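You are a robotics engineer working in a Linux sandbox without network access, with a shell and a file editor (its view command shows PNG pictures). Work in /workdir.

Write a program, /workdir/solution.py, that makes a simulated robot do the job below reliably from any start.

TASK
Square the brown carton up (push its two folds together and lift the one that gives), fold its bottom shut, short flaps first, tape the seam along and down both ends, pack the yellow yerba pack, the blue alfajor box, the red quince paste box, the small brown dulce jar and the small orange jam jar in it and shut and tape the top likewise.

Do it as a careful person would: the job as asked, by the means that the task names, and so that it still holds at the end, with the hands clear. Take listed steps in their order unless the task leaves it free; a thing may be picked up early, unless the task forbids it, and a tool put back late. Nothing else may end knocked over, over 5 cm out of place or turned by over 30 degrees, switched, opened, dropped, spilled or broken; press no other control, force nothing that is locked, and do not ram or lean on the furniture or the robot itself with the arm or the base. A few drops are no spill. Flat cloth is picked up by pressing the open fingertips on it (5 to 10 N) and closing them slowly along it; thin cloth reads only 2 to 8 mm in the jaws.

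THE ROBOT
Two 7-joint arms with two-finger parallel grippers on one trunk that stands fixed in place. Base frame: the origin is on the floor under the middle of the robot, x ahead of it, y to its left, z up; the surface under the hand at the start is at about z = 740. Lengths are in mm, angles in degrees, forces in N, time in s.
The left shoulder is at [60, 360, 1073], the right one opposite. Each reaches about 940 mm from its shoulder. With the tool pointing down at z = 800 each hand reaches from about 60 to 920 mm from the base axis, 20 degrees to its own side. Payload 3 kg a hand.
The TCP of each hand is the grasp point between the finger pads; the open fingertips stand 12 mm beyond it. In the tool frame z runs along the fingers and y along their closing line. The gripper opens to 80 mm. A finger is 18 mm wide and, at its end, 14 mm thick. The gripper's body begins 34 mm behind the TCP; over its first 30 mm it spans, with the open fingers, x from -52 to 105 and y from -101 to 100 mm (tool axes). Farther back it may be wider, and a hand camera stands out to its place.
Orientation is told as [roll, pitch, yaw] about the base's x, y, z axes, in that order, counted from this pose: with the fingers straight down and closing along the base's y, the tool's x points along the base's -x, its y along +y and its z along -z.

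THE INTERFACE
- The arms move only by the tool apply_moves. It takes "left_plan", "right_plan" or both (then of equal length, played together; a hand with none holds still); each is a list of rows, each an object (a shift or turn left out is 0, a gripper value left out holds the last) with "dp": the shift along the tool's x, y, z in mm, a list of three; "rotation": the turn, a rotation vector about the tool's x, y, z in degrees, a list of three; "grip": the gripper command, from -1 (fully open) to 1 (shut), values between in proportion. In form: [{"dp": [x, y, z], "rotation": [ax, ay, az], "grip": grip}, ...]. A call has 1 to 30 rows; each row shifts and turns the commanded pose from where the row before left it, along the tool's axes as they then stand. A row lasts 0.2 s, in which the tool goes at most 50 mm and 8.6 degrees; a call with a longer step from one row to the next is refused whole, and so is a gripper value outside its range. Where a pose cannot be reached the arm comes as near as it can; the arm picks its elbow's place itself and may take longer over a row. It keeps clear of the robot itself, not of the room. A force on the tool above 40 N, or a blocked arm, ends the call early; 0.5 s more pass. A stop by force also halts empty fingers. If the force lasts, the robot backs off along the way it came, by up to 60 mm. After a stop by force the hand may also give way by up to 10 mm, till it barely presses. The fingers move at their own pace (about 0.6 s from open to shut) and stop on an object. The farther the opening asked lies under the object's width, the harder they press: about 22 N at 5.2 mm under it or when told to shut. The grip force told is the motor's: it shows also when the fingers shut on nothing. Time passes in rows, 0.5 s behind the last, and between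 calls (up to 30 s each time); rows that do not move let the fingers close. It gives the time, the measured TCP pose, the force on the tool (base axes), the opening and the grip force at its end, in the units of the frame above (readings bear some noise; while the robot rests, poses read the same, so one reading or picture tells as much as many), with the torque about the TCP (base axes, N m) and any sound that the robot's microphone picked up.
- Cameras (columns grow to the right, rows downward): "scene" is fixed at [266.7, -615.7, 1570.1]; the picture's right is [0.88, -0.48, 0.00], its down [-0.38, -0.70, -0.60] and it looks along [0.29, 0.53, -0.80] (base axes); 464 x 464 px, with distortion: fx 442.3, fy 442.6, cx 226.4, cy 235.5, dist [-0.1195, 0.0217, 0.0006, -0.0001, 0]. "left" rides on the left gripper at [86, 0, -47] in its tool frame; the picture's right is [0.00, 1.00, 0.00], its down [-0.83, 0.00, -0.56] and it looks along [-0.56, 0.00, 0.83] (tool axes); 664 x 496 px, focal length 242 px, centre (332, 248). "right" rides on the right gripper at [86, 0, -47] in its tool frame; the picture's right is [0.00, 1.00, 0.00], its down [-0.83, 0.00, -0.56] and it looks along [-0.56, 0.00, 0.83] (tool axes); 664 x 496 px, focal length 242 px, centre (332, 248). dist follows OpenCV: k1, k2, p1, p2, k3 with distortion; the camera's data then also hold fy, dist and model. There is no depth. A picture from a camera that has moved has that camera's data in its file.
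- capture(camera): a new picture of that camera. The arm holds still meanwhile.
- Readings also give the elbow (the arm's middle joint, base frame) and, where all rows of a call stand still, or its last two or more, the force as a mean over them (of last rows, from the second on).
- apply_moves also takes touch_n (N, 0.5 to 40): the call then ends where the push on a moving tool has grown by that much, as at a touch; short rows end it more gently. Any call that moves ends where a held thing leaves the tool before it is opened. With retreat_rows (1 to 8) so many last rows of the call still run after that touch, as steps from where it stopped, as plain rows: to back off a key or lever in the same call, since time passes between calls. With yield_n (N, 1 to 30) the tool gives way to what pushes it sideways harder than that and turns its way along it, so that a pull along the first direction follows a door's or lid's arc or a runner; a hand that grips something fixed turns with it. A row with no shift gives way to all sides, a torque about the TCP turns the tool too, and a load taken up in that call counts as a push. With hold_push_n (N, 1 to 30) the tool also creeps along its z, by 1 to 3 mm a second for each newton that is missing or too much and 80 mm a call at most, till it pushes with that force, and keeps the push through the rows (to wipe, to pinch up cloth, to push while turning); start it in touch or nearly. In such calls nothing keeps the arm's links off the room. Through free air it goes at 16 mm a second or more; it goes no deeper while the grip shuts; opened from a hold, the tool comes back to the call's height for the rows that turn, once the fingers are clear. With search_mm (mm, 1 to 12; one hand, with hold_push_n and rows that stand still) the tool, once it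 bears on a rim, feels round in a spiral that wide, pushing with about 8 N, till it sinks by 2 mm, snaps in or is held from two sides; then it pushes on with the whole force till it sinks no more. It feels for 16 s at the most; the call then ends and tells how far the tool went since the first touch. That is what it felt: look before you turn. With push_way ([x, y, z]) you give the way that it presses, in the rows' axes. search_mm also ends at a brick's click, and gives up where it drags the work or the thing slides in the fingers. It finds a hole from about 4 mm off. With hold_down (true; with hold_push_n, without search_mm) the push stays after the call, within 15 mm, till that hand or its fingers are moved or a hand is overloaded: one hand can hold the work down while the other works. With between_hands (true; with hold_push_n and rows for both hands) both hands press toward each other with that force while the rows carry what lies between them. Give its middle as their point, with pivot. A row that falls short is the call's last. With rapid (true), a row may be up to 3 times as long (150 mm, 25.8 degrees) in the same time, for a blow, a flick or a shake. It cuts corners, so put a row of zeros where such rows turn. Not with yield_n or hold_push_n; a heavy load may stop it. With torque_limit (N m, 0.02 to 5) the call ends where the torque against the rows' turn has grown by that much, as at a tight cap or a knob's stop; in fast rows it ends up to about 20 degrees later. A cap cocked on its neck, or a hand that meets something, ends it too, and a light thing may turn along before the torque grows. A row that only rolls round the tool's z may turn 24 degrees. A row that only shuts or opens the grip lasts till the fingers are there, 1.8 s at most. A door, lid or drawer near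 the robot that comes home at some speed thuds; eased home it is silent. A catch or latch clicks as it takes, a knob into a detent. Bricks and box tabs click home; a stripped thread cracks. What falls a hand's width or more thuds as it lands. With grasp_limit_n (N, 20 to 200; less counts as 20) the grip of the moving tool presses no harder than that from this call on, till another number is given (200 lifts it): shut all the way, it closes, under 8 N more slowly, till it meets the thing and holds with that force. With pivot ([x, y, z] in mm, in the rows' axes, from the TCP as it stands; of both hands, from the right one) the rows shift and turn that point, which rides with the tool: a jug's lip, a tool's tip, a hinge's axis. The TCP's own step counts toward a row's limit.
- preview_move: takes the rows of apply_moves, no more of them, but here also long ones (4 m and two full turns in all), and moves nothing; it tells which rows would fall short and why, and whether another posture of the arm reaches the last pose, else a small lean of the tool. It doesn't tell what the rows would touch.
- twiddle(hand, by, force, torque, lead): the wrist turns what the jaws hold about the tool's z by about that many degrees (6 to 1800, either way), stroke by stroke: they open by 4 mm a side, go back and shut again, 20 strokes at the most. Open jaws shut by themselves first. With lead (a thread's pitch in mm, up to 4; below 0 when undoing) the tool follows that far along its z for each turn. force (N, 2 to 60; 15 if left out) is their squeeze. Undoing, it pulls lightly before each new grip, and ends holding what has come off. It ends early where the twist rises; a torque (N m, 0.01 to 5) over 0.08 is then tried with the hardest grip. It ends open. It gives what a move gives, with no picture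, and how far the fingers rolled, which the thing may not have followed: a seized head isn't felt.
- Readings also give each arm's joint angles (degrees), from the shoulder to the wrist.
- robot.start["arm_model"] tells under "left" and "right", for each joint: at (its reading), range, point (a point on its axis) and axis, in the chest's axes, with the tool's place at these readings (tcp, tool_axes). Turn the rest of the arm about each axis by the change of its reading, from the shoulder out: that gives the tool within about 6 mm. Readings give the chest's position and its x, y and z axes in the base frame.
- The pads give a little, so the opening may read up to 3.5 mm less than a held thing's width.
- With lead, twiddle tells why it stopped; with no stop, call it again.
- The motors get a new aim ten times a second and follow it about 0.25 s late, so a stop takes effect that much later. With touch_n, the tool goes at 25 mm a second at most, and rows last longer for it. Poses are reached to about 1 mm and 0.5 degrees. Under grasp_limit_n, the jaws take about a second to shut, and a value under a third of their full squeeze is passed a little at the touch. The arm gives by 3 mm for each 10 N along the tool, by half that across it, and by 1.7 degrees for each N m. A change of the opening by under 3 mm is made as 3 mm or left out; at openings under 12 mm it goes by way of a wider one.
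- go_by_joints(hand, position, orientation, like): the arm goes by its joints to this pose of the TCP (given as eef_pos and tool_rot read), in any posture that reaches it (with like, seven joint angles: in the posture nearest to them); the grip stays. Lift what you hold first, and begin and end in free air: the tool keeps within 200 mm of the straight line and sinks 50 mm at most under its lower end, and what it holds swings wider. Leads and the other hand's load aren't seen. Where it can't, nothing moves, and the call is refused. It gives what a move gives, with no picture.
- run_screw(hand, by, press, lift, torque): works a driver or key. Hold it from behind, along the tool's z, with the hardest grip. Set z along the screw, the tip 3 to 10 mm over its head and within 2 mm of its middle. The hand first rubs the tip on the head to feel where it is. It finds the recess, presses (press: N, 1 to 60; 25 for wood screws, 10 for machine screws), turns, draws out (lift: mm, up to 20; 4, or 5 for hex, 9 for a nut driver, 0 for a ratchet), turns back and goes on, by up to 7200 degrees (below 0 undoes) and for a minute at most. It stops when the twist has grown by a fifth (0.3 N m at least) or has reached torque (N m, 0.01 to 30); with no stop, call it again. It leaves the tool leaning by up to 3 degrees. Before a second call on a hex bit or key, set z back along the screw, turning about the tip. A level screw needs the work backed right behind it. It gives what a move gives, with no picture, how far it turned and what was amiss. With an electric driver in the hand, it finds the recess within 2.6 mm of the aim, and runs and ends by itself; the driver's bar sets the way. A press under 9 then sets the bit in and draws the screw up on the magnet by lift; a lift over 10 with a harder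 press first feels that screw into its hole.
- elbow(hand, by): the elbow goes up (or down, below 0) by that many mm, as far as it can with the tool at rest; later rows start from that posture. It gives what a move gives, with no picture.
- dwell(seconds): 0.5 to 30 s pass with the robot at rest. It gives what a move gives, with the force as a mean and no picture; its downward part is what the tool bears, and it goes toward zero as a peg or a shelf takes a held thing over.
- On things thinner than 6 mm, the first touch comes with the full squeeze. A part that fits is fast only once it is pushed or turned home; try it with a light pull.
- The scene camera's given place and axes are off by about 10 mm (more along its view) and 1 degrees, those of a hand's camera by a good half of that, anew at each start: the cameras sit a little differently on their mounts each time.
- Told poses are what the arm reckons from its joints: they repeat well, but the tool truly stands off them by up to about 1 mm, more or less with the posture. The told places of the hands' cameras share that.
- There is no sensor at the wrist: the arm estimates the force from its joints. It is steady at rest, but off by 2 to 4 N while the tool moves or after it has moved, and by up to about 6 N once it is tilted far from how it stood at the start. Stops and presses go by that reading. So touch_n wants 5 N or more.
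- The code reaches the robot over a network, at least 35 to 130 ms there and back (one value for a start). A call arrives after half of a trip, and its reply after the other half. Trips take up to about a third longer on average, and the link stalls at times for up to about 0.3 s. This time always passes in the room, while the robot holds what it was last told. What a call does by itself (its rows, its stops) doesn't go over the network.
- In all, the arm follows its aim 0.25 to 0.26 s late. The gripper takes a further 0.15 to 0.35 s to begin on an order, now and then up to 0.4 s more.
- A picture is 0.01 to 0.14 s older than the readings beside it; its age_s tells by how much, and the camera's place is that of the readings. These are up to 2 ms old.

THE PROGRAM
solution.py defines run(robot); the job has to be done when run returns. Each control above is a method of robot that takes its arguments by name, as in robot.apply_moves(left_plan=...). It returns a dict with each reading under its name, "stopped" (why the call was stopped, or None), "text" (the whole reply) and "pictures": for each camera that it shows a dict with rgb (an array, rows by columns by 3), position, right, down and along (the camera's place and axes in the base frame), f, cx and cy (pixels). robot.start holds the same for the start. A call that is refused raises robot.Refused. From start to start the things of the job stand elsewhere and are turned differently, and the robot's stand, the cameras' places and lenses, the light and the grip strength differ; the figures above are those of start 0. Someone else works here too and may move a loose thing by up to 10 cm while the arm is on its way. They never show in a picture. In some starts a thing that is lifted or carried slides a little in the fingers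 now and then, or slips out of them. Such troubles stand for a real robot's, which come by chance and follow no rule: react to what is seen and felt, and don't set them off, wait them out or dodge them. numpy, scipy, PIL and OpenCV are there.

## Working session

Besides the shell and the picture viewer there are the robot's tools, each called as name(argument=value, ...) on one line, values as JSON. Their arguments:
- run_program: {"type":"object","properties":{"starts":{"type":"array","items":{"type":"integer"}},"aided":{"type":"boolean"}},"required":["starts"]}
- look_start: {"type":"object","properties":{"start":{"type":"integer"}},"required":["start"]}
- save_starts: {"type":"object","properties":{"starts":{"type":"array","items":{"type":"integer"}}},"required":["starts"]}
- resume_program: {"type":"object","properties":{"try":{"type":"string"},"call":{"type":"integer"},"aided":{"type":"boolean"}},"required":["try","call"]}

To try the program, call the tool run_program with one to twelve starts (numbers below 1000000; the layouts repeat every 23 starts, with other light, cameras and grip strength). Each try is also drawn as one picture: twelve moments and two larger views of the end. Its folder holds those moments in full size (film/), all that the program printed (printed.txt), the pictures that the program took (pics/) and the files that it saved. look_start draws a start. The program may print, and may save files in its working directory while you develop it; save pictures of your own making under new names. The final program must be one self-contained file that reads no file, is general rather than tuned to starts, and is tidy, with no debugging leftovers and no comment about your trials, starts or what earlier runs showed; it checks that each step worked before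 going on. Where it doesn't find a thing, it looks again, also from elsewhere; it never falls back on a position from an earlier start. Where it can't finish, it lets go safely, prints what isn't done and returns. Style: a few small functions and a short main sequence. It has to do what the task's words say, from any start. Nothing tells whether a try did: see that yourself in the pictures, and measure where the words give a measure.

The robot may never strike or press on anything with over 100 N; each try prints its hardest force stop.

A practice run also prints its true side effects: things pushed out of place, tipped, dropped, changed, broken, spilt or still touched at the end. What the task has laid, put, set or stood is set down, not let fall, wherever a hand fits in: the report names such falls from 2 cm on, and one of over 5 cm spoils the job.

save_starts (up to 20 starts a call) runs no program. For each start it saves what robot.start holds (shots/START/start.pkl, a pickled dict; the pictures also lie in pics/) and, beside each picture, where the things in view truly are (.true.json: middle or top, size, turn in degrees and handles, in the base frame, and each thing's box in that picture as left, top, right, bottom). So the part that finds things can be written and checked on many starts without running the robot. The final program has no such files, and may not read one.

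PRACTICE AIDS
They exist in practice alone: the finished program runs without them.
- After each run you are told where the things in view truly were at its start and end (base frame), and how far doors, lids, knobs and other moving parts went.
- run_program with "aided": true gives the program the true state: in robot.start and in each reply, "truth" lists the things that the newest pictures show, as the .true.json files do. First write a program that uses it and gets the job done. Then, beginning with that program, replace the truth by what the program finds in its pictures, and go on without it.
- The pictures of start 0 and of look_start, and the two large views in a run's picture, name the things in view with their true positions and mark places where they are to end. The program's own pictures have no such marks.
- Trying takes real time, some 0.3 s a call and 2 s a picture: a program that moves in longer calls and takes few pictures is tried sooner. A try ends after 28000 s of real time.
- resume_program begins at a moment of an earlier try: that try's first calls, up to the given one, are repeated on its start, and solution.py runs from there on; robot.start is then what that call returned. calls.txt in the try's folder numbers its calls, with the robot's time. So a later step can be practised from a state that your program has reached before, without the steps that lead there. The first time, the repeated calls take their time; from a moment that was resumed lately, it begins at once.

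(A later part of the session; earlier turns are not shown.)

```bash
cd /workdir/dev; cat src/b_cam.py src/c_things.py
```

```text
# ---------------------------------------------------------------- pictures

TABLE = 740.0
UNSEEN = 0.4                        # the likeness given to what a picture does not show
# hue, saturation and least brightness, once the table's colour is balanced
COLOURS = {'card': (25, 39, 0.39, 1.1, 0.12), 'red': (-15, 14, 0.35, 1.1, 0.12),
           'orange': (16, 28, 0.55, 1.1, 0.38), 'yellow': (41, 75, 0.45, 1.1, 0.12), 'green': (72, 160, 0.1, 0.6, 0.08),
           'blue': (185, 240, 0.14, 1.1, 0.1), 'white': (-999, 999, -1, 0.225, 0.45), 'pale': (20, 90, -1, 0.6, 0.35)}


def box(xs, ys, zs):
    return np.array([(x, y, z) for x in xs for y in ys for z in zs], float)


def drum(x, y, radius, zs):
    return np.array([(x + radius * cos(a), y + radius * sin(a), z) for a in range(0, 360, 15) for z in zs])


def pick(image, spots, outside=UNSEEN):
    """The image's values at these pixel positions."""
    flat = spots.reshape(-1, 2).astype(np.float32)
    rows = np.resize(flat, (len(flat) // 1000 + 1, 1000, 2))
    values = cv2.remap(image, rows, None, cv2.INTER_LINEAR, borderValue=outside)
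    return values.reshape(-1, *image.shape[2:])[:len(flat)].reshape(spots.shape[:-1] + image.shape[2:])


class Camera:
    """What is known about a hand camera: the error of its mount and its colour balance."""

    def __init__(self):
        self.mount, self.gain = np.eye(4), np.ones(3)


class View:
    """A picture from a hand camera."""

    def __init__(self, camera, picture):
        self.camera, self.rgb = camera, np.asarray(picture['rgb'], np.uint8)
        self.focal, self.centre = picture['f'], np.array([picture['cx'], picture['cy']]) - 0.5
        self.told = shift(*picture['position'])
        self.told[:3, :3] = np.column_stack([picture['right'], picture['down'], picture['along']])
        self.smooth = cv2.GaussianBlur(self.rgb.astype(np.float32) / 255, (0, 0), 0.8)
        self.robot = self.hidden = np.zeros(self.rgb.shape[:2], np.uint8)

    @property
    def pose(self):
        return self.told @ self.camera.mount

    def project(self, points):
        pose = self.pose
        p = (points - pose[:3, 3]) @ pose[:3, :3]
        return self.centre + self.focal * p[..., :2] / np.maximum(p[..., 2:], 5)

    def cover(self, parts):
        """The pixels that these convex parts cover."""
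        mask = np.zeros_like(self.hidden)
        for points in parts:
            cv2.fillConvexPoly(mask, cv2.convexHull((8 * self.project(points)).clip(-1e5, 1e5).astype(np.int32)), 1, shift=3)
        return mask

    def mask_robot(self, parts, spheres):
        self.robot = self.hidden = self.cover(parts)
        for (*centre, radius), depth in zip(spheres, apply(inv(self.pose), spheres[:, :3])[:, 2]):
            if depth > 1.2 * radius:
                size = self.focal * radius * norm(centre - self.pose[:3, 3]) / depth ** 2
                cv2.circle(self.robot, self.project(np.array(centre)).astype(int).tolist(), int(size), 1, -1)

    def likeness(self, colour):
        """How much each pixel has this colour, from 0 to 1."""
        hue, saturation, value = cv2.split(cv2.cvtColor(self.smooth * self.camera.gain.astype(np.float32), cv2.COLOR_RGB2HSV))
        hue, (h0, h1, s0, s1, v0) = wrap(hue - 120) + 120, COLOURS[colour]
        margin = np.minimum.reduce([(hue - h0) / 4, (h1 - hue) / 4, (saturation - s0) / 0.06, (s1 - saturation) / 0.06,
                                    (value - v0) / 0.08])
        return np.where(self.hidden, UNSEEN, np.clip(0.5 + margin, 0, 1)).astype(np.float32)

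    def features(self):
        keys, codes = cv2.SIFT_create(1500, contrastThreshold=0.015, enable_precise_upscale=True).detectAndCompute(
            cv2.cvtColor(self.rgb, cv2.COLOR_RGB2GRAY), 1 - self.hidden)
        spots = (np.array([k.pt for k in keys]) - self.centre) / self.focal
        return np.column_stack([spots, np.ones(len(spots))]), np.sqrt(codes / codes.sum(1, keepdims=True))


def ray_miss(a, rays_a, b, rays_b):
    """By how much (about pixels) the rays of two cameras miss each other."""
    between = inv(a) @ b
    essential = np.cross(between[:3, 3], between[:3, :3].T).T
    line_a, line_b = rays_b @ essential.T, rays_a @ essential
    return 240 * dot(rays_a, line_a) / np.hypot(norm(line_a[..., :2]), norm(line_b[..., :2]))


def calibrate(views, cameras):
    """Finds how the cameras really sit, from spots that the views share, and balances their colours on the table."""
    def residuals(x):
        for camera, error in zip(cameras, x.reshape(-1, 6)):
            camera.mount = shift(*error[:3]) @ spin(error[3:] / 10)
        return np.concatenate([ray_miss(a.pose, p, b.pose, q) for a, p, b, q in matches] + [x / 15])

    found, x = [view.features() for view in views], np.zeros(6 * len(cameras))
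    for gate, scale in ((14, 2), (4, 0.7), (1.5, 0.4)):
        matches = []
        for i, j in zip(*np.triu_indices(len(views), 1)):
            (p, codes_p), (q, codes_q) = found[i], found[j]
            unlike = np.sqrt(np.maximum(2 - 2 * codes_p @ codes_q.T, 0))
            unlike[np.abs(ray_miss(views[i].pose, p[:, None], views[j].pose, q[None])) > gate] = 2
            best, (first, second) = unlike.argmin(1), np.partition(unlike, 1, 1)[:, :2].T
            good = (first < 0.45) & (first < 0.75 * second) & (unlike.argmin(0)[best] == np.arange(len(p)))
            matches.append((views[i], p[good], views[j], q[best[good]]))
        x = least_squares(residuals, x, loss='cauchy', f_scale=scale).x
    residuals(x)
    top = box(range(300, 1000, 10), range(-750, 350, 10), [TABLE])
    for camera in cameras:
        rgb = np.vstack([pick(view.smooth, view.project(top), 0) for view in views if view.camera is camera])
        rgb = rgb[(rgb.min(1) > 0.25) & (rgb.max(1) < 0.94)]
        tint = rgb / rgb[:, 1:2]
        camera.gain = [1.1, 1, 0.8] / np.median(tint[(np.abs(tint - [1.1, 1, 0.8]) < 0.1).all(1)], 0)


def search(views, maps, parts, starts):
    """The place (x, y, yaw) near one of the starts where the parts cover most of their colour, and their rims least."""
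    def merit(places):
        turned = (points[:, 0] + 1j * points[:, 1]) * np.exp(1j * np.radians(places[..., 2:]))
        turned += places[..., :1] + 1j * places[..., 1:2]
        placed = np.stack(np.broadcast_arrays(turned.real, turned.imag, points[:, 2] + TABLE), -1)
        return sum(pick(likeness, view.project(placed)) for view, likeness in zip(views, maps)) @ weights

    rng, inner, outer = np.random.default_rng(0), [], []
    for points in parts:
        middle, (a, b) = points.mean(0), rng.choice(points, (2, 120 // len(parts)))
        inner += list(middle + 0.9 * (a + (b - a) * rng.random((len(a), 1)) - middle))
        upper = points[points[:, 2] >= middle[2]]
        outer += list(upper + 9 * unit((upper - middle) * [1, 1, 0]))
    points = np.array(inner + outer)
    weights = np.array([1 / len(inner)] * len(inner) + [-0.3 / len(outer)] * len(outer))
    best = starts[np.argsort(-merit(starts))[:24]]
    for size in 0.7 ** np.arange(9):
        trials = best[:, None] + size * rng.normal(0, (25, 25, 15), (len(best), 24, 3)) * (np.arange(24) > 0)[:, None]
        best = trials[np.arange(len(best)), merit(trials).argmax(1)]
    return best[merit(best).argmax()]


def outline(view, likeness, parts, reach):
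    """Spots along the parts' outline: their two corners, share and normal, and where the picture has that edge."""
    rows, first = [], 0
    for points in parts:
        uv = view.project(points)
        hull = cv2.convexHull(uv.astype(np.float32), returnPoints=False).ravel()
        for i, j in zip(hull, np.roll(hull, -1)):
            n = min(int(norm(uv[j] - uv[i]) / 5) + 1, 40)
            rows += [(first + i, first + j, (k + 0.5) / n) for k in range(n) if norm(uv[j] - uv[i]) > 0.5]
        first += len(points)
    (i, j), share, corners = np.array(rows)[:, :2].T.astype(int), np.array(rows)[:, 2:], np.vstack(parts)
    spots = view.project(corners[i] + (corners[j] - corners[i]) * share)
    normal = unit(view.project(corners[j]) - view.project(corners[i]))[:, ::-1] * [1, -1]
    steps = np.arange(-reach - 2, reach + 2.1, 0.25)
    line = spots[:, None] + steps[:, None] * normal[:, None]
    free = (pick(view.cover(parts), spots + 3 * normal, 1) == 0) & (pick(view.hidden, line, 1).max(1) == 0)
    colour, rgb = pick(likeness, line), pick(view.smooth, line)
    drop = colour[:, :-16] - colour[:, 16:]
    best = (drop * norm(rgb[:, 11:-5] - rgb[:, 5:-11])).argmax(1)
    offset = np.where(drop[np.arange(len(best)), best] > 0.35, steps[best + 8], np.nan)
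    return [a[free] for a in (i, j, share, normal, dot(spots, normal) + offset)]


def fit(views, maps, model, state):
    """Fits a model's place (x, y, yaw) and shape to its outline. Also gives the share of the outline that agrees."""
    def parts(x): return [apply(place(*x[:2], TABLE, x[2]), points) for points in model(*x[3:])]

    def misses(x):
        corners = np.vstack(parts(x))
        return np.concatenate([dot(view.project(corners[i] + (corners[j] - corners[i]) * share), normal) - edge
                               for view, (i, j, share, normal, edge) in zip(views, outlines)])

    for reach, scale in ((12, 3), (8, 1.5), (4, 0.8), (3, 0.6)):
        outlines, start = [outline(view, likeness, parts(state), reach) for view, likeness in zip(views, maps)], state
        state = least_squares(lambda x: np.append(np.nan_to_num(misses(x)), (x - start) / 8), start, loss='cauchy', f_scale=scale).x
    return state, (np.abs(misses(state)) < 2).sum() / max(len(misses(state)), 30)


def unfold(views, maps, model, pose, shape):
    """The angles of a model's hinged parts at which it covers most of its colour."""
    def merit(angles):
        parts = [apply(pose, points) for points in model(*angles)]
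        return sum((likeness[view.cover(parts) > 0] - 0.5).sum() for view, likeness in zip(views, maps))

    for k in range(len(shape)):
        trials = [np.array(shape) + change * np.eye(len(shape))[k] for change in range(-120, 121, 10)]
        shape = max(trials, key=lambda angles: merit(angles) - 3 * abs(angles[k] - shape[k]))
    return shape


def locate(views, colour, model, guess, shape, area=None, turn=90):
    """Finds a thing near the guessed pose or, given an area's (x, y), anywhere: pose, shape and how well it fits."""
    maps, parts, rng = [view.likeness(colour) for view in views], model(*shape), np.random.default_rng(0)
    if area is None:
        starts = [*guess[:2, 3], heading(guess)] + rng.normal(0, (20, 20, 8), (200, 3))
    else:
        middle = np.vstack(parts).mean(0)
        chance = sum(pick(likeness, view.project(np.insert(area, 2, TABLE + middle[2], 1))) for view, likeness in zip(views, maps))
        yaws = heading(guess) + rng.uniform(-turn, turn, 2500)
        spots = rng.choice(area, 2500, p=chance.astype(float) ** 6 / (chance.astype(float) ** 6).sum())
        starts = np.column_stack([spots - np.outer(cos(yaws), middle[:2]) - np.outer(sin(yaws), [-middle[1], middle[0]]), yaws])
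    trials = [search(views, maps, parts, starts)] + [[*guess[:2, 3], heading(guess)]] * (area is None)
    state, quality = max((fit(views, maps, model, np.append(trial, shape)) for trial in trials), key=lambda found: found[1])
    if len(shape) and quality < 0.8:
        shape = unfold(views, maps, model, place(*state[:2], TABLE, state[2]), state[3:])
        state, quality = max((state, quality), fit(views, maps, model, np.append(state[:3], shape)), key=lambda found: found[1])
    return place(*state[:2], TABLE, state[2]), state[3:], quality


# ---------------------------------------------------------------- the things, as convex parts above the table

GOODS = {'yerba pack': ('yellow', 115, 55, 60), 'alfajor box': ('blue', 110, 52, 52), 'quince box': ('red', 75, 32, 45),
         'dulce jar': ('white', 51, 51, 68), 'jam jar': ('orange', 51, 51, 68)}
TRAY_FLOOR = 5
BOTTOM_UP, UPRIGHT = 181, 101       # the height of the walls' upper edge


def tube_parts(angle):
    """The carton on a long wall, opened by the angle; y points to the fold that stays down, x to the top flaps."""
    def walls(half, inset):
        rise = shift(0, -160 * cos(angle), 160 * sin(angle))
        frames = ((shift(0, 120, 3.5) @ rx(180), 240), (shift(0, -120, 3.5) @ rx(180 - angle), 160),
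                  (rise @ shift(0, -120, 3.5), 240), (rise @ shift(0, 120, 3.5) @ rx(-angle), 160))
        return np.vstack([apply(frame, box((-half, half), (inset, length - inset), (0, 3.5))) for frame, length in frames])
    return [walls(130.5, 3), walls(50.5, 0)]


def standing(height):
    """The standing carton, x along it, by how far its upper flaps are folded in: left, right, far and near."""
    def ring(long, short, zs):
        return np.vstack([box((-long, long), (-83.3, 83.3), zs), box((-123, 123), (-short, short), zs)])

    def parts(*angles):
        hinges = ((0, 81.75, 117.5, 0.5), (180, 81.75, 117.5, 0.5), (-90, 122, 77, -3), (90, 122, 77, -3))
        return [np.vstack([ring(119.5, 80, (height - UPRIGHT, height)), ring(113, 76, [0])])] + [
            apply(rz(yaw) @ shift(0, out, height + up) @ rx(angle), box((-half, half), (-1.75, 1.75), (0, 81)))
            for (yaw, out, half, up), angle in zip(hinges, angles)]
    return parts


class Thing:
    """Something on the table: its colour, the parts that have it, the boxes to keep clear of, and its last known place."""

    def __init__(self, name, colour, model, boxes=None, shape=(), turn=90):
        self.name, self.colour, self.model, self.fixed, self.shape, self.turn = name, colour, model, boxes, shape, turn
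        self.pose, self.on_table = None, False

    def boxes(self):
        corners = np.vstack(self.model(*self.shape))
        local = self.fixed or [(np.eye(4), *zip(corners.min(0), corners.max(0)))]
        return [(self.pose @ frame, *spans) for frame, *spans in local]

    def middle(self):
        return np.mean([apply(frame, box(*spans)) for frame, *spans in self.boxes()], (0, 1))


def good(name):
    colour, length, width, height = GOODS[name]
    top, half = TRAY_FLOOR + height, np.array([[-length, length], [-width, width]]) / 2
    if length > width:
        shown = box(*half - [-0.7, 0.7], (TRAY_FLOOR + 1, top - 1))
    else:
        shown = drum(0, 0, width / 2 - 1, (top - (4 if colour == 'white' else 28), top - 2.5))
    return Thing(name, colour, lambda: [shown], [(np.eye(4), *half, (0, top))])


def inventory():
    return [Thing('carton', 'card', tube_parts, shape=(2,), turn=50),
            Thing('leaflet', 'white', lambda: [apply(ry(36), box((0, 2), (-210, 210), (0, 328)))],
                  [(ry(36), (0, 60), (-210, 210), (0, 328))], turn=20),
            Thing('tape gun', 'red', lambda: [box((-152, -23.8), (-27, -7), (16, 44)), drum(36.3, 9.3, 38, (53.4, 53.9))],
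                  [(np.eye(4), (-153, -20), (-30, -4), (0, 45)), (np.eye(4), (-19, 89), (-45, 63), (0, 58)),
                   (np.eye(4), (80, 153), (-63, 10), (0, 58))]),
            *map(good, GOODS),
            Thing('tray', 'green', lambda: [np.vstack([drum(x, y, 15, (0, 12)) for x in (-85, 85) for y in (-135, 135)])])]
```

```bash
cd /workdir/dev; cat src/d_scene.py src/e_plans.py
```

```text
# ---------------------------------------------------------------- knowing where things are

# places of the left and the right camera for looking round: x, y, z, yaw and pitch of the hand
LOOKOUTS = [((400, 200, 1250, 0, 15), (400, -300, 1250, 0, 15)), ((580, 20, 1200, 70, 0), (560, -600, 1200, 90, 10)),
            ((580, 200, 1170, 0, 15), (500, -600, 1170, 0, 15)), ((600, 400, 1200, -90, 10), (540, -130, 1200, -70, 0)),
            ((520, 100, 1180, -40, -10), (520, -400, 1180, 10, -12)), ((380, 180, 1130, -30, -10), (380, -330, 1130, 20, -10))]


class Scene:
    """The robot's idea of the table and of what is on it."""

    def __init__(self, rig):
        self.rig, self.cameras = rig, {hand: Camera() for hand in HANDS}
        self.things = {thing.name: thing for thing in inventory()}
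        self.carton, self.gun = self.things['carton'], self.things['tape gun']
        self.edge, self.top = 250, TABLE + 220      # until it is surveyed, the table counts as full
        self.held = {}                              # hand: the thing, where the hand took it, and its width

    def others(self, *left_out):
        return [thing for thing in self.things.values() if thing.on_table and thing not in left_out]

    def blocks(self, *left_out, table=True):
        top = [block(np.eye(4), (self.edge, 1400), (-1100, 600), (600, self.top))]
        return top * table + [block(*extent) for thing in self.others(*left_out) for extent in thing.boxes()]

    def look(self, hand):
        rig, other = self.rig, other_hand(hand)
        view = View(self.cameras[hand], rig.robot.capture(camera=hand)['pictures'][hand])
        gap = rig.opening[hand] / 2
        own = [np.vstack([box((-11, 11), side * (gap + np.array([-3, 17])), [14]),
                          box((-13, 15), side * (gap + np.array([-3, 30])), [-38])]) for side in (-1, 1)]
        centres, radii = balls(other, rig.q[other], rig.load[other])
        view.mask_robot([apply(rig.pose[hand], points) for points in own + [box((-20, 0), (-100, 100), (-36, -34))]],
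                        np.column_stack([centres, radii + 12]))
        return view

    def look_round(self):
        views = []
        for places in LOOKOUTS:
            poses = [place(x, y, z, yaw) @ ry(pitch) @ DOWN @ shift(-86, 0, 47) for x, y, z, yaw, pitch in places]
            self.rig.travel([(40, {hand: [pose] for hand, pose in zip(HANDS, poses)})], self.blocks())
            views += [self.look(hand) for hand in HANDS]
        return views

    def survey(self):
        self.rig.grip(HANDS, 80)
        views = self.look_round()
        calibrate(views, list(self.cameras.values()))
        lines = box(range(120, 600, 2), range(-700, 300, 20), [TABLE]).reshape(240, -1, 3)
        pale = sum(pick(view.likeness('pale'), view.project(lines)) for view in views).mean(1)
        self.edge = 126 + 2 * int(np.argmax(pale[6:] - pale[:-6]))
        for thing in self.things.values():
            self.find(thing, views)
        self.top = TABLE

    def watch(self, thing, hands=HANDS, turn=0):
        """Pictures of a thing from above and from the side of each hand."""
        x, y, z = thing.middle()
        wide, height, plan = thing is self.carton, max(2 * z - TABLE + 90, TABLE + 320), {}
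        for hand in hands:
            yaw = {'left': -110, 'right': 70}[hand] * wide + turn
            poses = [place(x, y, height, yaw + aside) @ shift(-60 - 170 * wide - back) @ ry(-15 * wide) @ DOWN
                     for back in (0, 100) for aside in (0, 20, -20, 40, -40, 60, -60)]
            plan[hand] = [next((pose for pose in poses if margin_of(hand, [pose], self.blocks()) > 12), poses[0])]
        self.approach([(40, plan)], 80)
        return [self.look(hand) for hand in hands]

    def spot(self, thing, views, anywhere):
        """Fits a thing to the views, leaving out what other things hide."""
        for view in views:
            def distance(item): return norm(item.middle() - view.pose[:3, 3])
            screens = [other for other in self.others(thing) if other.middle()[2] > TABLE + 12
                       and (anywhere or distance(other) < distance(thing))]
            view.hidden = view.robot | view.cover([apply(frame, box(*spans)) for other in screens for frame, *spans in other.boxes()])
        area = box(range(self.edge - 20, self.edge + 780, 6), range(-950, 450, 6), [0])[:, :2] if anywhere else None
        return locate(views, thing.colour, thing.model, np.eye(4) if thing.pose is None else thing.pose, thing.shape, area, thing.turn)

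    def find(self, thing, views=None, hands=HANDS):
        """Brings a thing's place and shape up to date, looking again from elsewhere if need be. Returns the views."""
        for attempt in range(4):
            if attempt or not views:
                views = self.look_round() if thing.pose is None or attempt == 3 else self.watch(thing, hands, (0, 30, -30)[attempt])
            found = [] if thing.pose is None else [self.spot(thing, views, False)]
            if not found or found[0][2] < 0.6:
                found.append(self.spot(thing, views, True))
            pose, shape, quality = max(found, key=lambda result: result[2])
            if quality > (0.25 if thing.name == 'leaflet' else 0.45):
                thing.pose, thing.shape, thing.on_table = pose, shape, True
                return views
        raise Trouble(f'the {thing.name} is not to be found')

    def expect(self, pose=None, model=None, shape=None):
        """Looks for the carton as a step should have left it. Returns the views."""
        carton = self.carton
        before = carton.pose, carton.model, carton.shape
        carton.pose, carton.model, carton.shape = (old if new is None else new for old, new in zip(before, (pose, model, shape)))
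        try:
            return self.find(carton)
        except Trouble:
            carton.pose, carton.model, carton.shape = before
            raise

    def approach(self, strokes, opening, *touched, kept=()):
        """Takes the hands round everything to where the strokes begin; empty ones are set to the opening."""
        empty = [hand for hand in joined(strokes) if hand not in (*kept, *self.held)]
        if empty:
            self.rig.grip(empty, opening)
        self.rig.travel(strokes, self.blocks(), self.blocks(*touched), kept)

    def reach(self, strokes, opening):
        """Approaches the carton, and makes sure that it has not been moved meanwhile."""
        carton, seen = self.carton, self.carton.pose
        self.approach(strokes, opening, carton)
        views = [self.look(hand) for hand in HANDS]
        pose, _, quality = self.spot(carton, views, False)
        if quality < 0.4:
            pose, _, quality = self.spot(carton, views, True)
        if quality > 0.4 and apart(pose, seen) > 12:
            self.find(carton)
            require(apart(carton.pose, seen) < 8, 'the carton has been moved')
            self.approach(strokes, opening, carton)

    def choose_site(self, places, costs, tasks, spheres, slide=None):
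        """The best of the places (x, y, yaw) for tasks made in the carton's frame: clear of all things, and in reach."""
        def margins(site):
            if slide is not None:
                gaps = [least_gap(swept([blend(self.carton.pose, site, f)], slide), things) for f in np.linspace(0, 1, 9)]
                yield 30 + 3 * (min(gaps) - min(gaps[0], 10))
            for k, strokes in enumerate(list(tasks)):       # the task that turned a place down last is tried first
                tasks.insert(0, tasks.pop(k))
                yield 1.5 * best_courses(at(site, strokes), everything)[0] + 3

        things, everything = self.blocks(self.carton, table=False) + BODY[1:], self.blocks(self.carton)
        spheres = np.vstack([spheres] + [swept(poses, HAND_BALLS) for task in tasks for poses in joined(task).values()])
        sites = [place(x, y, TABLE, yaw) for x, y, yaw in places]
        hopes = np.array([min(least_gap(swept([site], spheres), things), 30) for site in sites]) - costs
        best, chosen = -999, None
        for k in np.argsort(-hopes):
            value = hopes[k]
            for margin in margins(sites[k]) if value > best else ():
                value = min(value, margin - costs[k])
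                if value <= best:
                    break
            if value > best:
                best, chosen = value, sites[k]
        return chosen


# ---------------------------------------------------------------- strokes, mostly in the carton's frame

def skin(parts):
    """Balls without size all over convex parts."""
    points = [a + (b - a) * f for corners in parts for a in corners[::2] for b in corners[1::2] for f in np.linspace(0, 1, 9)]
    return np.insert(np.unique(np.round(np.array(points) / 10) * 10, axis=0), 3, 0, 1)


def drag_strokes(start, end):
    """The open right fingertips press on the flat carton and draw it along."""
    way = [blend(start, end, f) @ shift(0, -80, 18.5) @ DOWN for f in np.linspace(0, 1, 5)]
    return [(25, {'right': [raised(way[0], 90), raised(way[0], 20)]}), (4, {'right': way[:1]}), (12, {'right': way[1:]}),
            (40, {'right': [raised(way[-1], 90)]})]


def slid(angle):
    return 60 * (1 - cos(min(angle, 90)))


def stop_pose(angle, gap=0, up=0):
    """The edges of both left fingertips against the fold that stays on the table."""
    lean = max(3, angle - 58)
    return shift(0, 120 - slid(angle) + gap, 1.9 + 22 * sin(lean) + up) @ rx(-lean) @ rz(-90) @ DOWN @ shift(9, 0, -12)


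def straddle(angle, gap=0, up=0):
    """The outer finger of the open right hand behind the fold that rises, the inner one over the wall next to it."""
    press = np.interp(angle, (45, 75, 90, 110, 150), (0.5, 3, 5, 4, -1))
    height = 160 * sin(max(angle, 2)) + 3.5 - press + up
    return shift(0, -120 - slid(angle) - 160 * cos(angle) - gap, height) @ rx(8) @ DOWN @ shift(0, 40, -12)


def squaring_strokes(start):
    """Both folds are pushed together and one is lifted; then the right hand takes it past square, so that it stays."""
    def both(*stations): return {'left': [stop_pose(*s) for s in stations], 'right': [straddle(*s) for s in stations]}
    push = [(a, np.interp(a, (0, 2, 6, 15, 30, 60), (-1, -7, -8, -5, -3, 0))) for a in (0, 2, 6, 15, 30, 45, 60, 75, 85, 93)]
    return at(shift(0, slid(start)), [
        (25, both((start, 12, 100), (start, 12, 14))), (5, both((start, 12), *(s for s in push if s[0] >= start))),
        (20, {'left': [stop_pose(93, 25, 25), stop_pose(80, 70, 130), stop_pose(70, 150, 230)]}),
        (6, {'right': [straddle(a) for a in (100, 110, 122)]}), (2.5, {'right': [straddle(a) for a in (127, 132)]}),
        (8, {'right': [straddle(a, 0, 2.5) for a in (120, 110, 100, 90)] + [straddle(80, 0, 8), straddle(75, 10, 12)]}),
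        (40, {'right': [straddle(75, 10, 110)]})])


def carrying_strokes(start, end, size, contact, roll, turn, slant):
    """The fingertips of both hands clamp a box of this size, carry it while turning it about y, and set it down."""
    def clamp(*stations):
        frames = [blend(start, end, f) @ shift(*apply(shift(0, 0, z) @ ry(turn * f), (0, 0, contact))) for f, z, _ in stations]
        return pair(frames, [shift(0, size[1] / 2 + gap + 9 * abs(sin(lean))) @ ry(roll + turn * f) @ rx(lean - 90) @ rz(90)
                             @ DOWN @ shift(0, 0, -12) for f, _, gap in stations for lean in [slant * cos(roll + turn * f)]])
    first, top, last = size[2] / 2, np.hypot(size[0] * (turn > 0), size[2]) / 2 + 15, size[0 if turn == 90 else 2] / 2
    near, away, press = clamp((0, first, 22)), clamp((1, last - 1, 22)), -4.5 if turn else -3.5
    return [(40, {hand: [raised(near[hand][0], 130), *near[hand]] for hand in HANDS}), (8, clamp((0, first, 6))),
            (3, clamp((0, first, press))), (15, clamp((0, top, press))),
            (20, clamp(*((f, top, press) for f in np.linspace(0, 1, 13)), (1, last + 8, press))),
            (3, clamp((1, last - 1, press))), (6, away), (40, {hand: [raised(away[hand][0], 130)] for hand in HANDS})]


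def standing_up_strokes(tube, angle, end):
    start = tube @ shift(0, -115 * cos(angle) / sin(angle))
    return carrying_strokes(start, end @ rz(-90), (260, 247, 167), 32, -45, 90, 14)


def shifting_strokes(start, end):
    return carrying_strokes(start, end, (247, 167, 184), 66, -180, 0, 55)


def flipping_strokes():
    return carrying_strokes(np.eye(4), np.eye(4), (247, 167, 184), 25, -180, 180, 14)


def sliding_strokes(start, end, height, camera):
    """The left hand pinches a standing long flap and slides the carton along."""
    way = [blend(start, end, f) @ shift(0, 81.75, height + 62) @ rz(camera) @ DOWN for f in np.linspace(0, 1, 9)]
    return [(20, {'left': [raised(way[0], 70), way[0]]}), (15, {'left': way[1:]}), (30, {'left': [raised(way[-1], 70)]})]


def on_flap(half, hinge, r, angle, across=0):
    """A point on the outside of the flap that is hinged at y = half and folded in by the angle."""
    return shift(across, half, hinge) @ rx(angle) @ shift(0, 2, r) @ rx(-angle)


def end_push(r, angle, lean, camera, height, across):
    """The inner finger of the open hand on a short flap; y points to that end, and the camera to x = camera."""
    return on_flap(121.5, height - 2, r, angle, across) @ rx(-lean) @ shift(0, 50, 11) @ rz(90 + 90 * camera) @ DOWN


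def bridge(angle):
    """The outer finger of the open hand on a short top flap, the other one reaching over the middle."""
    return on_flap(121.5, UPRIGHT - 2, 70 + max(angle, 0) / 30, angle, -50) @ shift(0, -41 - angle / 15) @ ry(6) @ DOWN @ shift(8, 0, -11)


def side_push(r, angle, height, lean):
    """Both fingertips on the left long flap."""
    edge = np.interp(angle, (30, 90), (9, -7))
    return on_flap(81.75, height + 2, r, angle) @ rx(-lean) @ rz(-90) @ DOWN @ shift(edge, 0, -11)


def bottom_ends_strokes():
    """The short bottom flaps go far in, so that they stay down by themselves."""
    way = [end_push(*s, 1, BOTTOM_UP, -10) for s in ((60, -30, 30), (55, 0, 30), (55, 30, 30), (48, 50, 30), (48, 70, 30),
                                                     (48, 90, 30), (45, 120, 30), (42, 130, 25), (38, 140, 20), (35, 150, 15))]
    return [(25, pair(rz(-90), [raised(way[0], 110), way[0]])), (6, pair(rz(-90), way[1:])),
            (10, pair(rz(-90), way[-2:4:-1] + [shift(0, 30, 110) @ way[3]]))]


def bottom_sides_strokes():
    way = [side_push(r, a, BOTTOM_UP, 30) for r, a in ((60, -30), (55, 0), (55, 30), (52, 60), (48, 80), (48, 91))]
    return [(25, pair(np.eye(4), [raised(way[0], 90), way[0]])), (7, pair(np.eye(4), way[1:])),
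            (12, pair(np.eye(4), way[-2:1:-1] + [shift(0, 50, 90) @ way[2]]))]


def spreading_strokes():
    """Fingertips inside the long top flaps bend them outwards."""
    def inside(angle):
        return shift(0, 81.75, UPRIGHT + 2) @ rx(-angle) @ shift(0, -2, 58) @ rx(angle - 18) @ rz(-90) @ DOWN @ shift(-9, 0, -12)
    return [(20, pair(np.eye(4), [shift(0, 80, 90) @ inside(-12), raised(inside(-12), 50), inside(-12)])),
            (7, pair(np.eye(4), [inside(a) for a in np.linspace(0, 68, 6)])),
            (15, pair(np.eye(4), [inside(34), inside(5), raised(inside(5), 90)]))]


def top_ends_strokes():
    """The left hand folds the far short flap and comes down on the near one, which the right hand folds and leaves."""
    stations = ((-18, -18, 66, -8), (0, 0, 66, -8), (20, 20, 64, -3), (40, 40, 60, 2), (40, 70, 52, 8), (40, 97, 45, 12),
                (65, 97, 45, 12), (88, 97, 45, 12))
    plan = {'left': [rz(-90) @ bridge(far) for far, *_ in stations],
            'right': [rz(90) @ end_push(r, near, lean, -1, UPRIGHT, -12) for _, near, r, lean in stations]}
    return [(20, {hand: [raised(poses[0], 70), poses[0]] for hand, poses in plan.items()}), (7, part(plan, 1)),
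            (10, {'right': [shift(*d) @ plan['right'][-1] for d in ((-10, -5, 30), (-20, -55, 75), (-20, -150, 115))]})]


def top_sides_strokes():
    """The right long flap takes the short ones over from the left hand, which then folds the other long flap.

    The fingertips rub down the flaps as they push, which keeps the carton from sliding away.
    """
    def pushes(lean, *stations): return [side_push(r, angle, UPRIGHT, lean) for r, angle in stations]
    def back(lean): return pushes(lean, (48, 70), (48, 50), (48, 30)) + [shift(0, 60, 100) @ side_push(58, 20, UPRIGHT, lean)]
    fold = (72, -50), (75, -30), (72, -10), (66, 10), (61, 30), (58, 45), (54, 70), (48, 89)
    right, left, held = [rz(180) @ pose for pose in pushes(42, *fold)], pushes(25, *fold), rz(-90) @ bridge(88)
    return [(25, {'right': [shift(0, -20, 90) @ right[0], right[0]]}), (8, {'right': right[1:6]}),
            (12, {'left': [shift(0, 10, 50) @ held, shift(0, 80, 130) @ held, raised(left[0], 90)]}), (8, {'right': right[6:]}),
            (8, {'left': left}), (12, {'left': back(25), 'right': [rz(180) @ pose for pose in back(42)]})]


# the hand leans so that the handle lies against its camera; the roll's weight would turn the gun in the fingers otherwise
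GUN_GRASP = shift(-38, -17, 29) @ ry(-19) @ DOWN
GUN_BALLS = np.array([(-138, -17, 29, 20), (-100, -17, 29, 20), (35, 9, 29, 60), (95, -20, 29, 42), (135, -42, 29, 36)], float)


def taping_strokes(height, press=0, longer=0):
    """The gun's roller goes up the far end, along the seam and down the near end, where the blade cuts the tape.

    On the ends the aim goes ever deeper, because the handle gives way in the fingers. The open left fingertips
    hold both long flaps down: first ahead of the gun and then, having let it by, behind it.
    """
    def gun(*stations):
        return {'right': [shift(x, 0, height + 3.75 + z) @ ry(90 - tilt) @ rx(90) @ shift(-141.5 - longer, 50.5, -29) @ GUN_GRASP
                          for x, z, tilt in stations]}

    def hold(*stations): return {'left': [shift(x, y, height + z) @ DOWN for x, y, z in stations]}
    return [(25, hold((-80, 0, 100), (-80, 0, 70))), (8, hold((-80, 0, 7.75))),
            (20, gun((150, 40, 0), (150, -42, 0))), (6, gun((126 - press, -42, 0), (118 - press, -6, 0))),
            (5, gun((118, 5, 0), (117, 21, 0), (108, 21, 0))), (1.5, gun((108, 2, 0))),
            (8, hold((-80, 0, 7.75))), (8, gun((102, 9.5, 0), (40, 9.5, 0))),
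            (20, hold((-80, 0, 55), (-80, 0, 100), (-60, 190, 110))), (10, gun((-90, 8.5, 30), (-112, 5, 55))),
            (25, hold((60, 190, 110), (60, 50, 60), (60, 0, 35))), (8, hold((60, 0, 7.75))),
            (5, gun((-124, 5, 62), (-140, 3, 65), (-138, -8, 65))), (6, gun((-122, -12, 65), (-114, -40, 65))),
            (4, gun((-113, -42, 45))), (10, gun((-165, -40, 42), (-175, 30, 42))), (20, hold((60, 0, 35), (40, 60, 100)))]


# where each good is let down (x, tilt); how it may be held (y, pitch, side); how the shut fingers then shove it
# (x, z, tilt), and how far they open to press it against the end
BOX_HOLDS = ((-8, 12, -1), (-8, 12, 1), (0, 25, -1), (0, 25, 1))
PACKING = {'yerba pack': ((-38, -22), BOX_HOLDS, ((0, 46, 0), (-12, 46, -8)), 80),
           'alfajor box': ((24, 10), BOX_HOLDS, ((-24, 52, -10), (14, 46, 0)), 70),
           'quince box': ((-24, -10), BOX_HOLDS, ((10, 41, 0), (-12, 41, 0)), 0),
           'dulce jar': ((15, 0), ((30, 25, -1), (-30, -5, 1)), (), 0),
           'jam jar': ((15, 0), ((-30, -5, -1), (30, 25, 1)), (), 0)}
GRIP_DEPTH = 5


def slot(x, z, tilt, y, pitch, side):
    """The left hand in the carton, closing along it, with its camera to the side and the fingers swung to x by the tilt."""
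    return shift(x, y * side, z) @ ry(-tilt) @ rz(-90 * side) @ ry(pitch) @ DOWN


def packing_strokes(name, hold):
    (x, tilt), (_, _, width, height) = PACKING[name][0], GOODS[name]
    z = 3.5 + (height - GRIP_DEPTH) * cos(tilt) + width / 2 * abs(sin(tilt))
    return [(20, {'left': [slot(0, 290, 0, *hold), slot(0, 120, 0, *hold), slot(x, z + 14, tilt, *hold)]}),
            (3, {'left': [slot(x, z - 4, tilt, *hold)]}), (15, {'left': [slot(x / 2, height + 40, 0, *hold)]}),
            (30, {'left': [slot(0, 120, 0, *hold), slot(0, 270, 0, 0, 18, hold[2])]})]


def shoving_strokes(name, side):
    behind, against = PACKING[name][2]
    way = [slot(*station, -8, 12, side) for station in ((behind[0], GOODS[name][3] + 30, behind[2]), behind, against)]
    return [(10, {'left': way[:2]}), (5, {'left': way[2:]})]
```

```bash
cd /workdir/dev; cat src/f_steps.py
```

```text
# ---------------------------------------------------------------- the steps

def scatter(xs, ys, yaws):
    return np.random.default_rng(0).uniform(*np.array([xs, ys, yaws]).T, (1200, 3))


def squaring_site(scene):
    """Where the flat carton can be opened and taken up; the place where it lies is preferred."""
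    here = np.array([*scene.carton.pose[:2, 3], heading(scene.carton.pose)])
    places = np.vstack([here, scatter((max(scene.edge + 70, 420), 700), (-330, -50), (-30, 30))])
    costs = 0.03 * norm((places - here) * [1, 1, 3]) + 8 * (np.arange(len(places)) > 0) + 0.1 * np.maximum(510 - places[:, 0], 0)
    tube = shift(0, -slid(90))
    room = np.vstack([swept([shift(0, -slid(a))], skin(tube_parts(a)[:1])) for a in (2, 135)])
    return scene.choose_site(places, costs, [squaring_strokes(0), standing_up_strokes(tube, 80, tube @ rz(90))[:4]], room,
                             skin(tube_parts(2)[:1]))


def make_room(scene):
    for _ in range(3):
        site = squaring_site(scene)
        if apart(site, scene.carton.pose) < 8:
            return
        strokes = drag_strokes(scene.carton.pose, site)
        scene.reach(strokes, 80)
        scene.rig.follow(strokes)
        scene.expect(site)


def square(scene):
    rig, carton = scene.rig, scene.carton
    scene.expect()
    if carton.shape[0] < 10:
        make_room(scene)
    if carton.shape[0] < 68:
        start = carton.shape[0] * (carton.shape[0] > 10)
        strokes = at(carton.pose, squaring_strokes(start))
        scene.reach(strokes, 80)
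        rig.grip(['left'], 50)
        rig.follow(strokes[:4])
        rig.move(strokes[4][1], strokes[4][0], touch_n=8)
        rig.follow(strokes[5:])
        scene.expect(carton.pose @ shift(0, slid(start) - slid(90)), shape=(80,))
    require(68 <= carton.shape[0] < 110, 'the carton has not stayed square')


def carry(scene, strokes, opening):
    rig = scene.rig
    scene.reach(strokes, opening)
    rig.follow(strokes[:2])
    free = rig.force['left'] - rig.force['right']
    rig.follow(strokes[2:3])
    require(norm(rig.force['left'] - rig.force['right'] - free) > 6, 'the hands do not hold the carton')
    rig.follow(strokes[3:])


def stand_up(scene):
    carton = scene.carton
    places = scatter((max(scene.edge + 100, 450), 650), (-260, -80), (70, 100))
    costs = 0.03 * norm((places - [530, -170, 85]) * [1, 1, 3]) + 0.3 * np.maximum(scene.edge + 135 - places[:, 0], 0)
    tasks = [standing_up_strokes(rz(-90), 90, np.eye(4))[4:], bottom_ends_strokes()]
    site = scene.choose_site(places, costs, tasks, np.array([[0, 0, z, 150] for z in (30, 130)]))
    carry(scene, standing_up_strokes(carton.pose, carton.shape[0], site), 70)
    scene.expect(site, standing(BOTTOM_UP), (0, 0, 0, 0))


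def fold_bottom_ends(scene):
    strokes = at(scene.carton.pose, bottom_ends_strokes())
    scene.reach(strokes, 80)
    scene.rig.follow(strokes)
    scene.expect(shape=(0, 0, 86, 86))
    require(min(scene.carton.shape[2:]) > 60, 'a short bottom flap has not stayed down')


def working_site(scene, height):
    """Where the upper flaps can be worked; the seam points at the right shoulder, which keeps the arms apart."""
    def bearing(places): return np.degrees(np.arctan2(places[:, 1] - SHOULDER[1], places[:, 0] - SHOULDER[0]))
    carton = scene.carton
    places = scatter((max(scene.edge + 102, 390), max(scene.edge + 140, 590)), (-300, -40), (-12, 22))
    places[:, 2] += bearing(places)
    places[0] = *carton.pose[:2, 3], heading(carton.pose)
    costs = 0.02 * norm(places[:, :2] - [520, -160]) + 0.15 * np.maximum(scene.edge + 145 - places[:, 0], 0)
    costs += 0.03 * np.maximum(places[:, 2] - bearing(places) - 5, 0) ** 2 + 4 * (np.arange(len(places)) > 0)
    tasks = [taping_strokes(height)]
    if height == BOTTOM_UP:
        tasks, flaps = tasks + [bottom_sides_strokes(), shifting_strokes(np.eye(4), np.eye(4))], (0, 0, 0, 0)
    else:
        sides, flaps = top_sides_strokes(), (-70, -70, 0, 0)
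        tasks += [spreading_strokes(), top_ends_strokes() + sides[2:5:2], sides[:2],
                  *(packing_strokes(name, PACKING[name][1][0]) for name in GOODS)]
    guns = swept([pose @ inv(GUN_GRASP) for pose in joined(tasks[0])['right']], GUN_BALLS)
    room = np.vstack([guns, skin(standing(UPRIGHT)(*flaps))])
    return scene.choose_site(places, costs, tasks, room, skin(carton.model(*carton.shape)[:1]))


def slide(scene, height):
    rig, carton = scene.rig, scene.carton
    site = working_site(scene, height)
    if apart(site, carton.pose) < 8:
        return
    strokes = max((sliding_strokes(carton.pose, site, height, camera) for camera in (0, 180)),
                  key=lambda strokes: best_courses(strokes, scene.blocks(carton))[0])
    scene.reach(strokes, 45)
    rig.follow(strokes[:1])
    rig.grip(['left'], 0, 20)
    rig.follow(strokes[1:2])
    rig.grip(['left'], 30)
    rig.follow(strokes[2:])
    scene.expect(site)
    require(apart(carton.pose, site) < 30, 'the carton has not followed the hand')


def fold_bottom_sides(scene):
    strokes = at(scene.carton.pose, bottom_sides_strokes())
    scene.reach(strokes, 50)
    scene.rig.follow(strokes)
    scene.expect(shape=(53, 53, 88, 88))
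    require(min(scene.carton.shape[:2]) > 35, 'a long bottom flap has not stayed folded')


def hover(scene, thing, hand, choose, opening):
    """Brings a hand over a thing and makes sure that it is still there. Returns the chosen poses: over it, at it, ..."""
    thing.on_table = True
    for _ in range(5):
        (poses, *details), seen = choose(), thing.pose
        scene.approach([(40, {hand: poses})], opening, *scene.others(scene.things['leaflet'], scene.carton))
        scene.find(thing, [scene.look(hand)], [hand])
        if norm(thing.pose[:3, 3] - seen[:3, 3]) < 12 and apart(scene.rig.pose[hand], poses[0]) < 10:
            return [thing.pose @ inv(seen) @ pose for pose in poses], *details
    raise Trouble(f'the {thing.name} is not where it was seen')


def pick_up(scene, thing, hand, poses, width, body, limit):
    """Follows the poses, and shuts the fingers on the thing at the last but one."""
    rig, grasp = scene.rig, poses[-2]
    rig.move({hand: poses[:-1]}, 18)
    rig.grip([hand], 0, limit)
    require(abs(rig.opening[hand] - width) < 6, f'the fingers have missed the {thing.name}')
    scene.held[hand], thing.on_table = (thing, grasp, rig.opening[hand]), False
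    rig.load[hand] = [swept([inv(grasp) @ thing.pose], body)]
    rig.move({hand: poses[-1:]}, 20)


def release(scene, hand):
    rig = scene.rig
    rig.grip([hand], rig.opening[hand] + (10 if hand == 'left' else 35))
    scene.held.pop(hand)
    rig.load[hand] = ()


def put_back(scene, hand):
    """Sets the held thing down where it was taken from."""
    rig, (thing, grasp, _) = scene.rig, scene.held[hand]
    rig.travel([(20, {hand: [raised(grasp, 120), grasp]})], scene.blocks())
    rig.move({hand: [raised(grasp, 15)]}, 20)
    rig.move({hand: [raised(grasp, -8)]}, 4, touch_n=6)
    rig.grip([hand], rig.opening[hand] + 10)
    rig.grip([hand], 0, 20)                     # straightens what has twisted in the fingers
    release(scene, hand)
    thing.on_table = True
    rig.nudge([hand], (0, 0, 110))


def fetch_gun(scene):
    def choose():
        return [[gun.pose @ shift(-45, -17, 160) @ DOWN, *(raised(gun.pose @ GUN_GRASP, h) for h in (60, 0, 130))]]
    gun = scene.gun
    pick_up(scene, gun, 'right', *hover(scene, gun, 'right', choose, 55), 21, GUN_BALLS, 200)


def tape_shares(views, pose, height):
    """How much of the seam, and of the way down the near and the far end, is redder than the card on both sides."""
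    def redder(view, line):
        rgb = pick(view.smooth, view.project(apply(pose, line[:, None] + box([0], (-44, 0, 44), [0])))) + 0.01
        red = np.log(rgb[..., 0] / rgb[..., 1])
        return red[:, 1] - red[:, ::2].max(1) > 0.05

    ends = [box([x], [0], range(height - 30, height - 3, 2)) for x in (-124, 124)]
    lines = zip([box(range(-114, 115, 3), [0], [height + 4]), *ends], ((0, 0, 1), (-1, 0, 0), (1, 0, 0)))
    return [np.mean(np.any([redder(view, line) for view in views
                            if (apply(inv(pose), view.pose[:3, 3]) - line[0]) @ normal > 0], 0)) for line, normal in lines]


def lay_tape(scene, height):
    """One strip; the left hand keeps the flaps down and the carton in its place."""
    rig, carton = scene.rig, scene.carton
    strokes = at(carton.pose, taping_strokes(height))
    scene.reach(strokes, 80)
    rig.follow(strokes[:2])
    require(any('rip' in rig.follow(at(carton.pose, taping_strokes(height, press)[2:4])) for press in (0, 5, 10)),
            'the tape does not stick')
    rig.follow(strokes[4:5])
    rig.move(strokes[5][1], strokes[5][0], touch_n=7)
    longer = rig.pose['right'][2, 3] - strokes[5][1]['right'][0][2, 3] - 9.5     # the touch tells how the gun is held
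    rig.follow(at(carton.pose, taping_strokes(height, longer=longer))[6:])


def tape(scene, height):
    fetch_gun(scene)
    lay_tape(scene, height)
    put_back(scene, 'right')
    views = scene.expect(shape=(90, 90, 90, 90))
    require(min(scene.carton.shape[:2]) > 78, 'the tape does not hold the flaps shut')
    seam, *ends = tape_shares(views, scene.carton.pose, height)
    require(seam > 0.93 and min(ends) > 0.7, 'the tape does not run along the seam and down both ends')


def shift_for_flip(scene):
    carton = scene.carton
    places = scatter((max(scene.edge + 102, 420), max(scene.edge + 150, 600)), (-260, -100), (-10, 20))
    places[0] = *carton.pose[:2, 3], heading(carton.pose)
    costs = 0.02 * norm(places[:, :2] - places[0, :2]) + 0.15 * np.maximum(scene.edge + 145 - places[:, 0], 0)
    walls, centre = skin(carton.model(*carton.shape)[:1]), shift(0, 0, BOTTOM_UP / 2)
    room = swept([raised(centre, 78) @ ry(turn) @ inv(centre) for turn in range(0, 181, 30)], walls)
    site = scene.choose_site(places, costs + 4 * (np.arange(len(places)) > 0), [flipping_strokes()], room, walls)
    if apart(site, carton.pose) > 8:
        carry(scene, shifting_strokes(carton.pose, site), 70)
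        scene.expect(site)
        require(apart(carton.pose, site) < 30, 'the carton has not followed the hands')


def flip(scene):
    carton = scene.carton
    carry(scene, at(carton.pose, flipping_strokes()), 50)
    views = scene.expect(None, standing(UPRIGHT), (0, 0, 0, 0))
    if tape_shares(views, carton.pose, BOTTOM_UP)[0] > 0.7:
        carton.model, carton.shape = standing(BOTTOM_UP), (90, 90, 90, 90)
        raise Trouble('the carton is still bottom up')


def spread(scene):
    strokes = at(scene.carton.pose, spreading_strokes())
    scene.reach(strokes, 50)
    scene.rig.follow(strokes)
    scene.expect(shape=(-32, -32, 0, 0))
    require(max(scene.carton.shape[:2]) < -20, 'a long top flap has not stayed out of the way')


def choose_grasp(scene, thing):
    """The best way to take a good so that it can be packed: the hand's poses, and the hold for the carton."""
    _, length, width, height = GOODS[thing.name]
    hand = np.vstack([HAND_BALLS[HAND_BALLS[:, 2] < -20], [(0, side * (width / 2 + 15), z, 10) for side in (-1, 1) for z in (3, -15)]])
    found = []
    for rank, hold in enumerate(PACKING[thing.name][1]):
        inside = best_courses(at(scene.carton.pose, packing_strokes(thing.name, hold)), [])[0]
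        for yaw in range(0, 360, 180 if length > width else 20):
            for lean in (0, 6, -6, 12, -12):
                grasp = thing.pose @ place(0, 0, TRAY_FLOOR + height - GRIP_DEPTH - abs(lean) / 4, yaw) @ rx(lean) @ ry(hold[1]) @ DOWN
                poses = [grasp @ shift(0, 0, -75), grasp, shift(-20, 10, 110) @ grasp]
                room = 10 + 2 * least_gap(swept(poses[:2], hand), scene.blocks(thing, scene.things['tray']))
                found.append((min(inside, room, 20), abs(lean) / 2 + 1.5 * rank, poses, hold))
    best = (-999,)
    for hope, cost, poses, hold in sorted(found, key=lambda f: f[1] - f[0]):
        if hope - cost > best[0]:
            best = max(best, (min(hope, margin_of('left', poses)) - cost, poses, hold), key=lambda f: f[0])
    return best[1:]


def seen_inside(view, pose, name):
    """How well the best patch in the carton shows the top of this good."""
    colour, _, width, height = GOODS[name]
    patches = box(range(-100, 101, 5), range(-60, 61, 5), [3.5 + height])[:, None] + drum(0, 0, width / 2 - 8, [0])
    return pick(view.likeness(colour), view.project(apply(pose, patches))).mean(1).max()


def is_packed(scene, name):
    scene.rig.grip(['left'], 80)
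    views = [scene.look(hand) for hand in HANDS]
    scene.find(scene.carton, views)
    return seen_inside(views[0], scene.carton.pose, name) > 0.55


def pack(scene, name):
    rig, carton, thing = scene.rig, scene.carton, scene.things[name]
    _, length, width, height = GOODS[name]
    if not thing.on_table:                      # it has left the fingers in an earlier attempt, perhaps in the carton
        scene.approach(at(carton.pose, [(30, {'left': [slot(0, 270, 0, 0, 18, -1)]})]), 80)
        if is_packed(scene, name):
            return
    poses, hold = hover(scene, thing, 'left', lambda: choose_grasp(scene, thing), width + 18)
    body = np.array([(side * (length - width) / 2, 0, TRAY_FLOOR + height / 2, 40) for side in (-1, 0, 1)])
    pick_up(scene, thing, 'left', poses, width - 2, body, 20)
    strokes = at(carton.pose, packing_strokes(name, hold))
    scene.approach(strokes, None, carton)
    rig.follow(strokes[:1])
    rig.move(strokes[1][1], 3, touch_n=6)
    require(rig.opening['left'] > width - 10, f'the {name} has left the fingers')
    release(scene, 'left')
    rig.move({'left': [rig.aim['left'] @ shift(0, 0, -25)]}, 15)
    rig.follow(strokes[2:3])
    if PACKING[name][2]:
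        rig.grip(['left'], 0)
        rig.follow(at(carton.pose, shoving_strokes(name, hold[2])))
        for share in (0.5, 1, 0.5):
            rig.grip(['left'], share * PACKING[name][3])
    rig.follow(strokes[3:])
    require(is_packed(scene, name), f'the {name} is not in the carton')


def fold_top(scene):
    rig, carton = scene.rig, scene.carton
    scene.expect()
    ends, sides = at(carton.pose, top_ends_strokes()), at(carton.pose, top_sides_strokes())
    scene.reach(ends + sides[2:5:2], 80)
    rig.follow(ends)
    scene.approach([(20, {'left': [rig.aim['left']]})] + sides, 50, carton, kept=['left'])
    rig.follow(sides[:4])
    rig.grip(['left'], 50)
    rig.follow(sides[4:])
    scene.expect(shape=(50, 50, 60, 60))
    require(min(carton.shape[:2]) > 25, 'a long top flap has not stayed folded')


STEPS = [('look round', Scene.survey), ('square the carton', square), ('stand it bottom up', stand_up),
         ('fold the short bottom flaps', fold_bottom_ends), ('slide it round', slide, BOTTOM_UP),
         ('fold the long bottom flaps', fold_bottom_sides), ('tape the bottom', tape, BOTTOM_UP),
         ('set it straight', shift_for_flip), ('turn it upright', flip),
         ('slide it into reach', slide, UPRIGHT), ('open the top', spread),
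         *((f'pack the {name}', pack, name) for name in GOODS), ('shut the top', fold_top),
         ('tape the top', tape, UPRIGHT)]


def let_go(scene):
    """Puts back what the hands still hold, and takes them up from the work."""
    rig = scene.rig
    rig.rest(1)
    for hand in HANDS:
        if hand in scene.held and rig.opening[hand] < scene.held[hand][2] - 6:
            release(scene, hand)
        if hand not in scene.held:
            rig.grip([hand], max(rig.opening[hand], 30))
            rig.move({hand: [rig.pose[hand] @ shift(0, 0, -20)]}, 10)
    for hand in HANDS:
        rig.nudge([hand], (0, 0, np.clip(TABLE + 300 - rig.pose[hand][2, 3], 0, 200)), step=15)
    for hand in list(scene.held):
        put_back(scene, hand)


def succeeds(scene, name, step, *details):
    """Tries a step up to four times, with a new look at the carton after each failure."""
    for attempt in range(4):
        try:
            if attempt and scene.carton.on_table:
                scene.expect()
            step(scene, *details)
            return True
        except Trouble as trouble:
            print(f'Trying to {name}: {trouble}.')
        try:
            let_go(scene)
        except Trouble as trouble:
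            print(f'Letting go: {trouble}.')
    return False


def run(robot):
    scene = Scene(Rig(robot))
    for k, step in enumerate(STEPS):
        if not succeeds(scene, *step):
            print('Not done:', ', '.join(name for name, *_ in STEPS[k:]))
            return
    print('The carton is packed and taped.')
```

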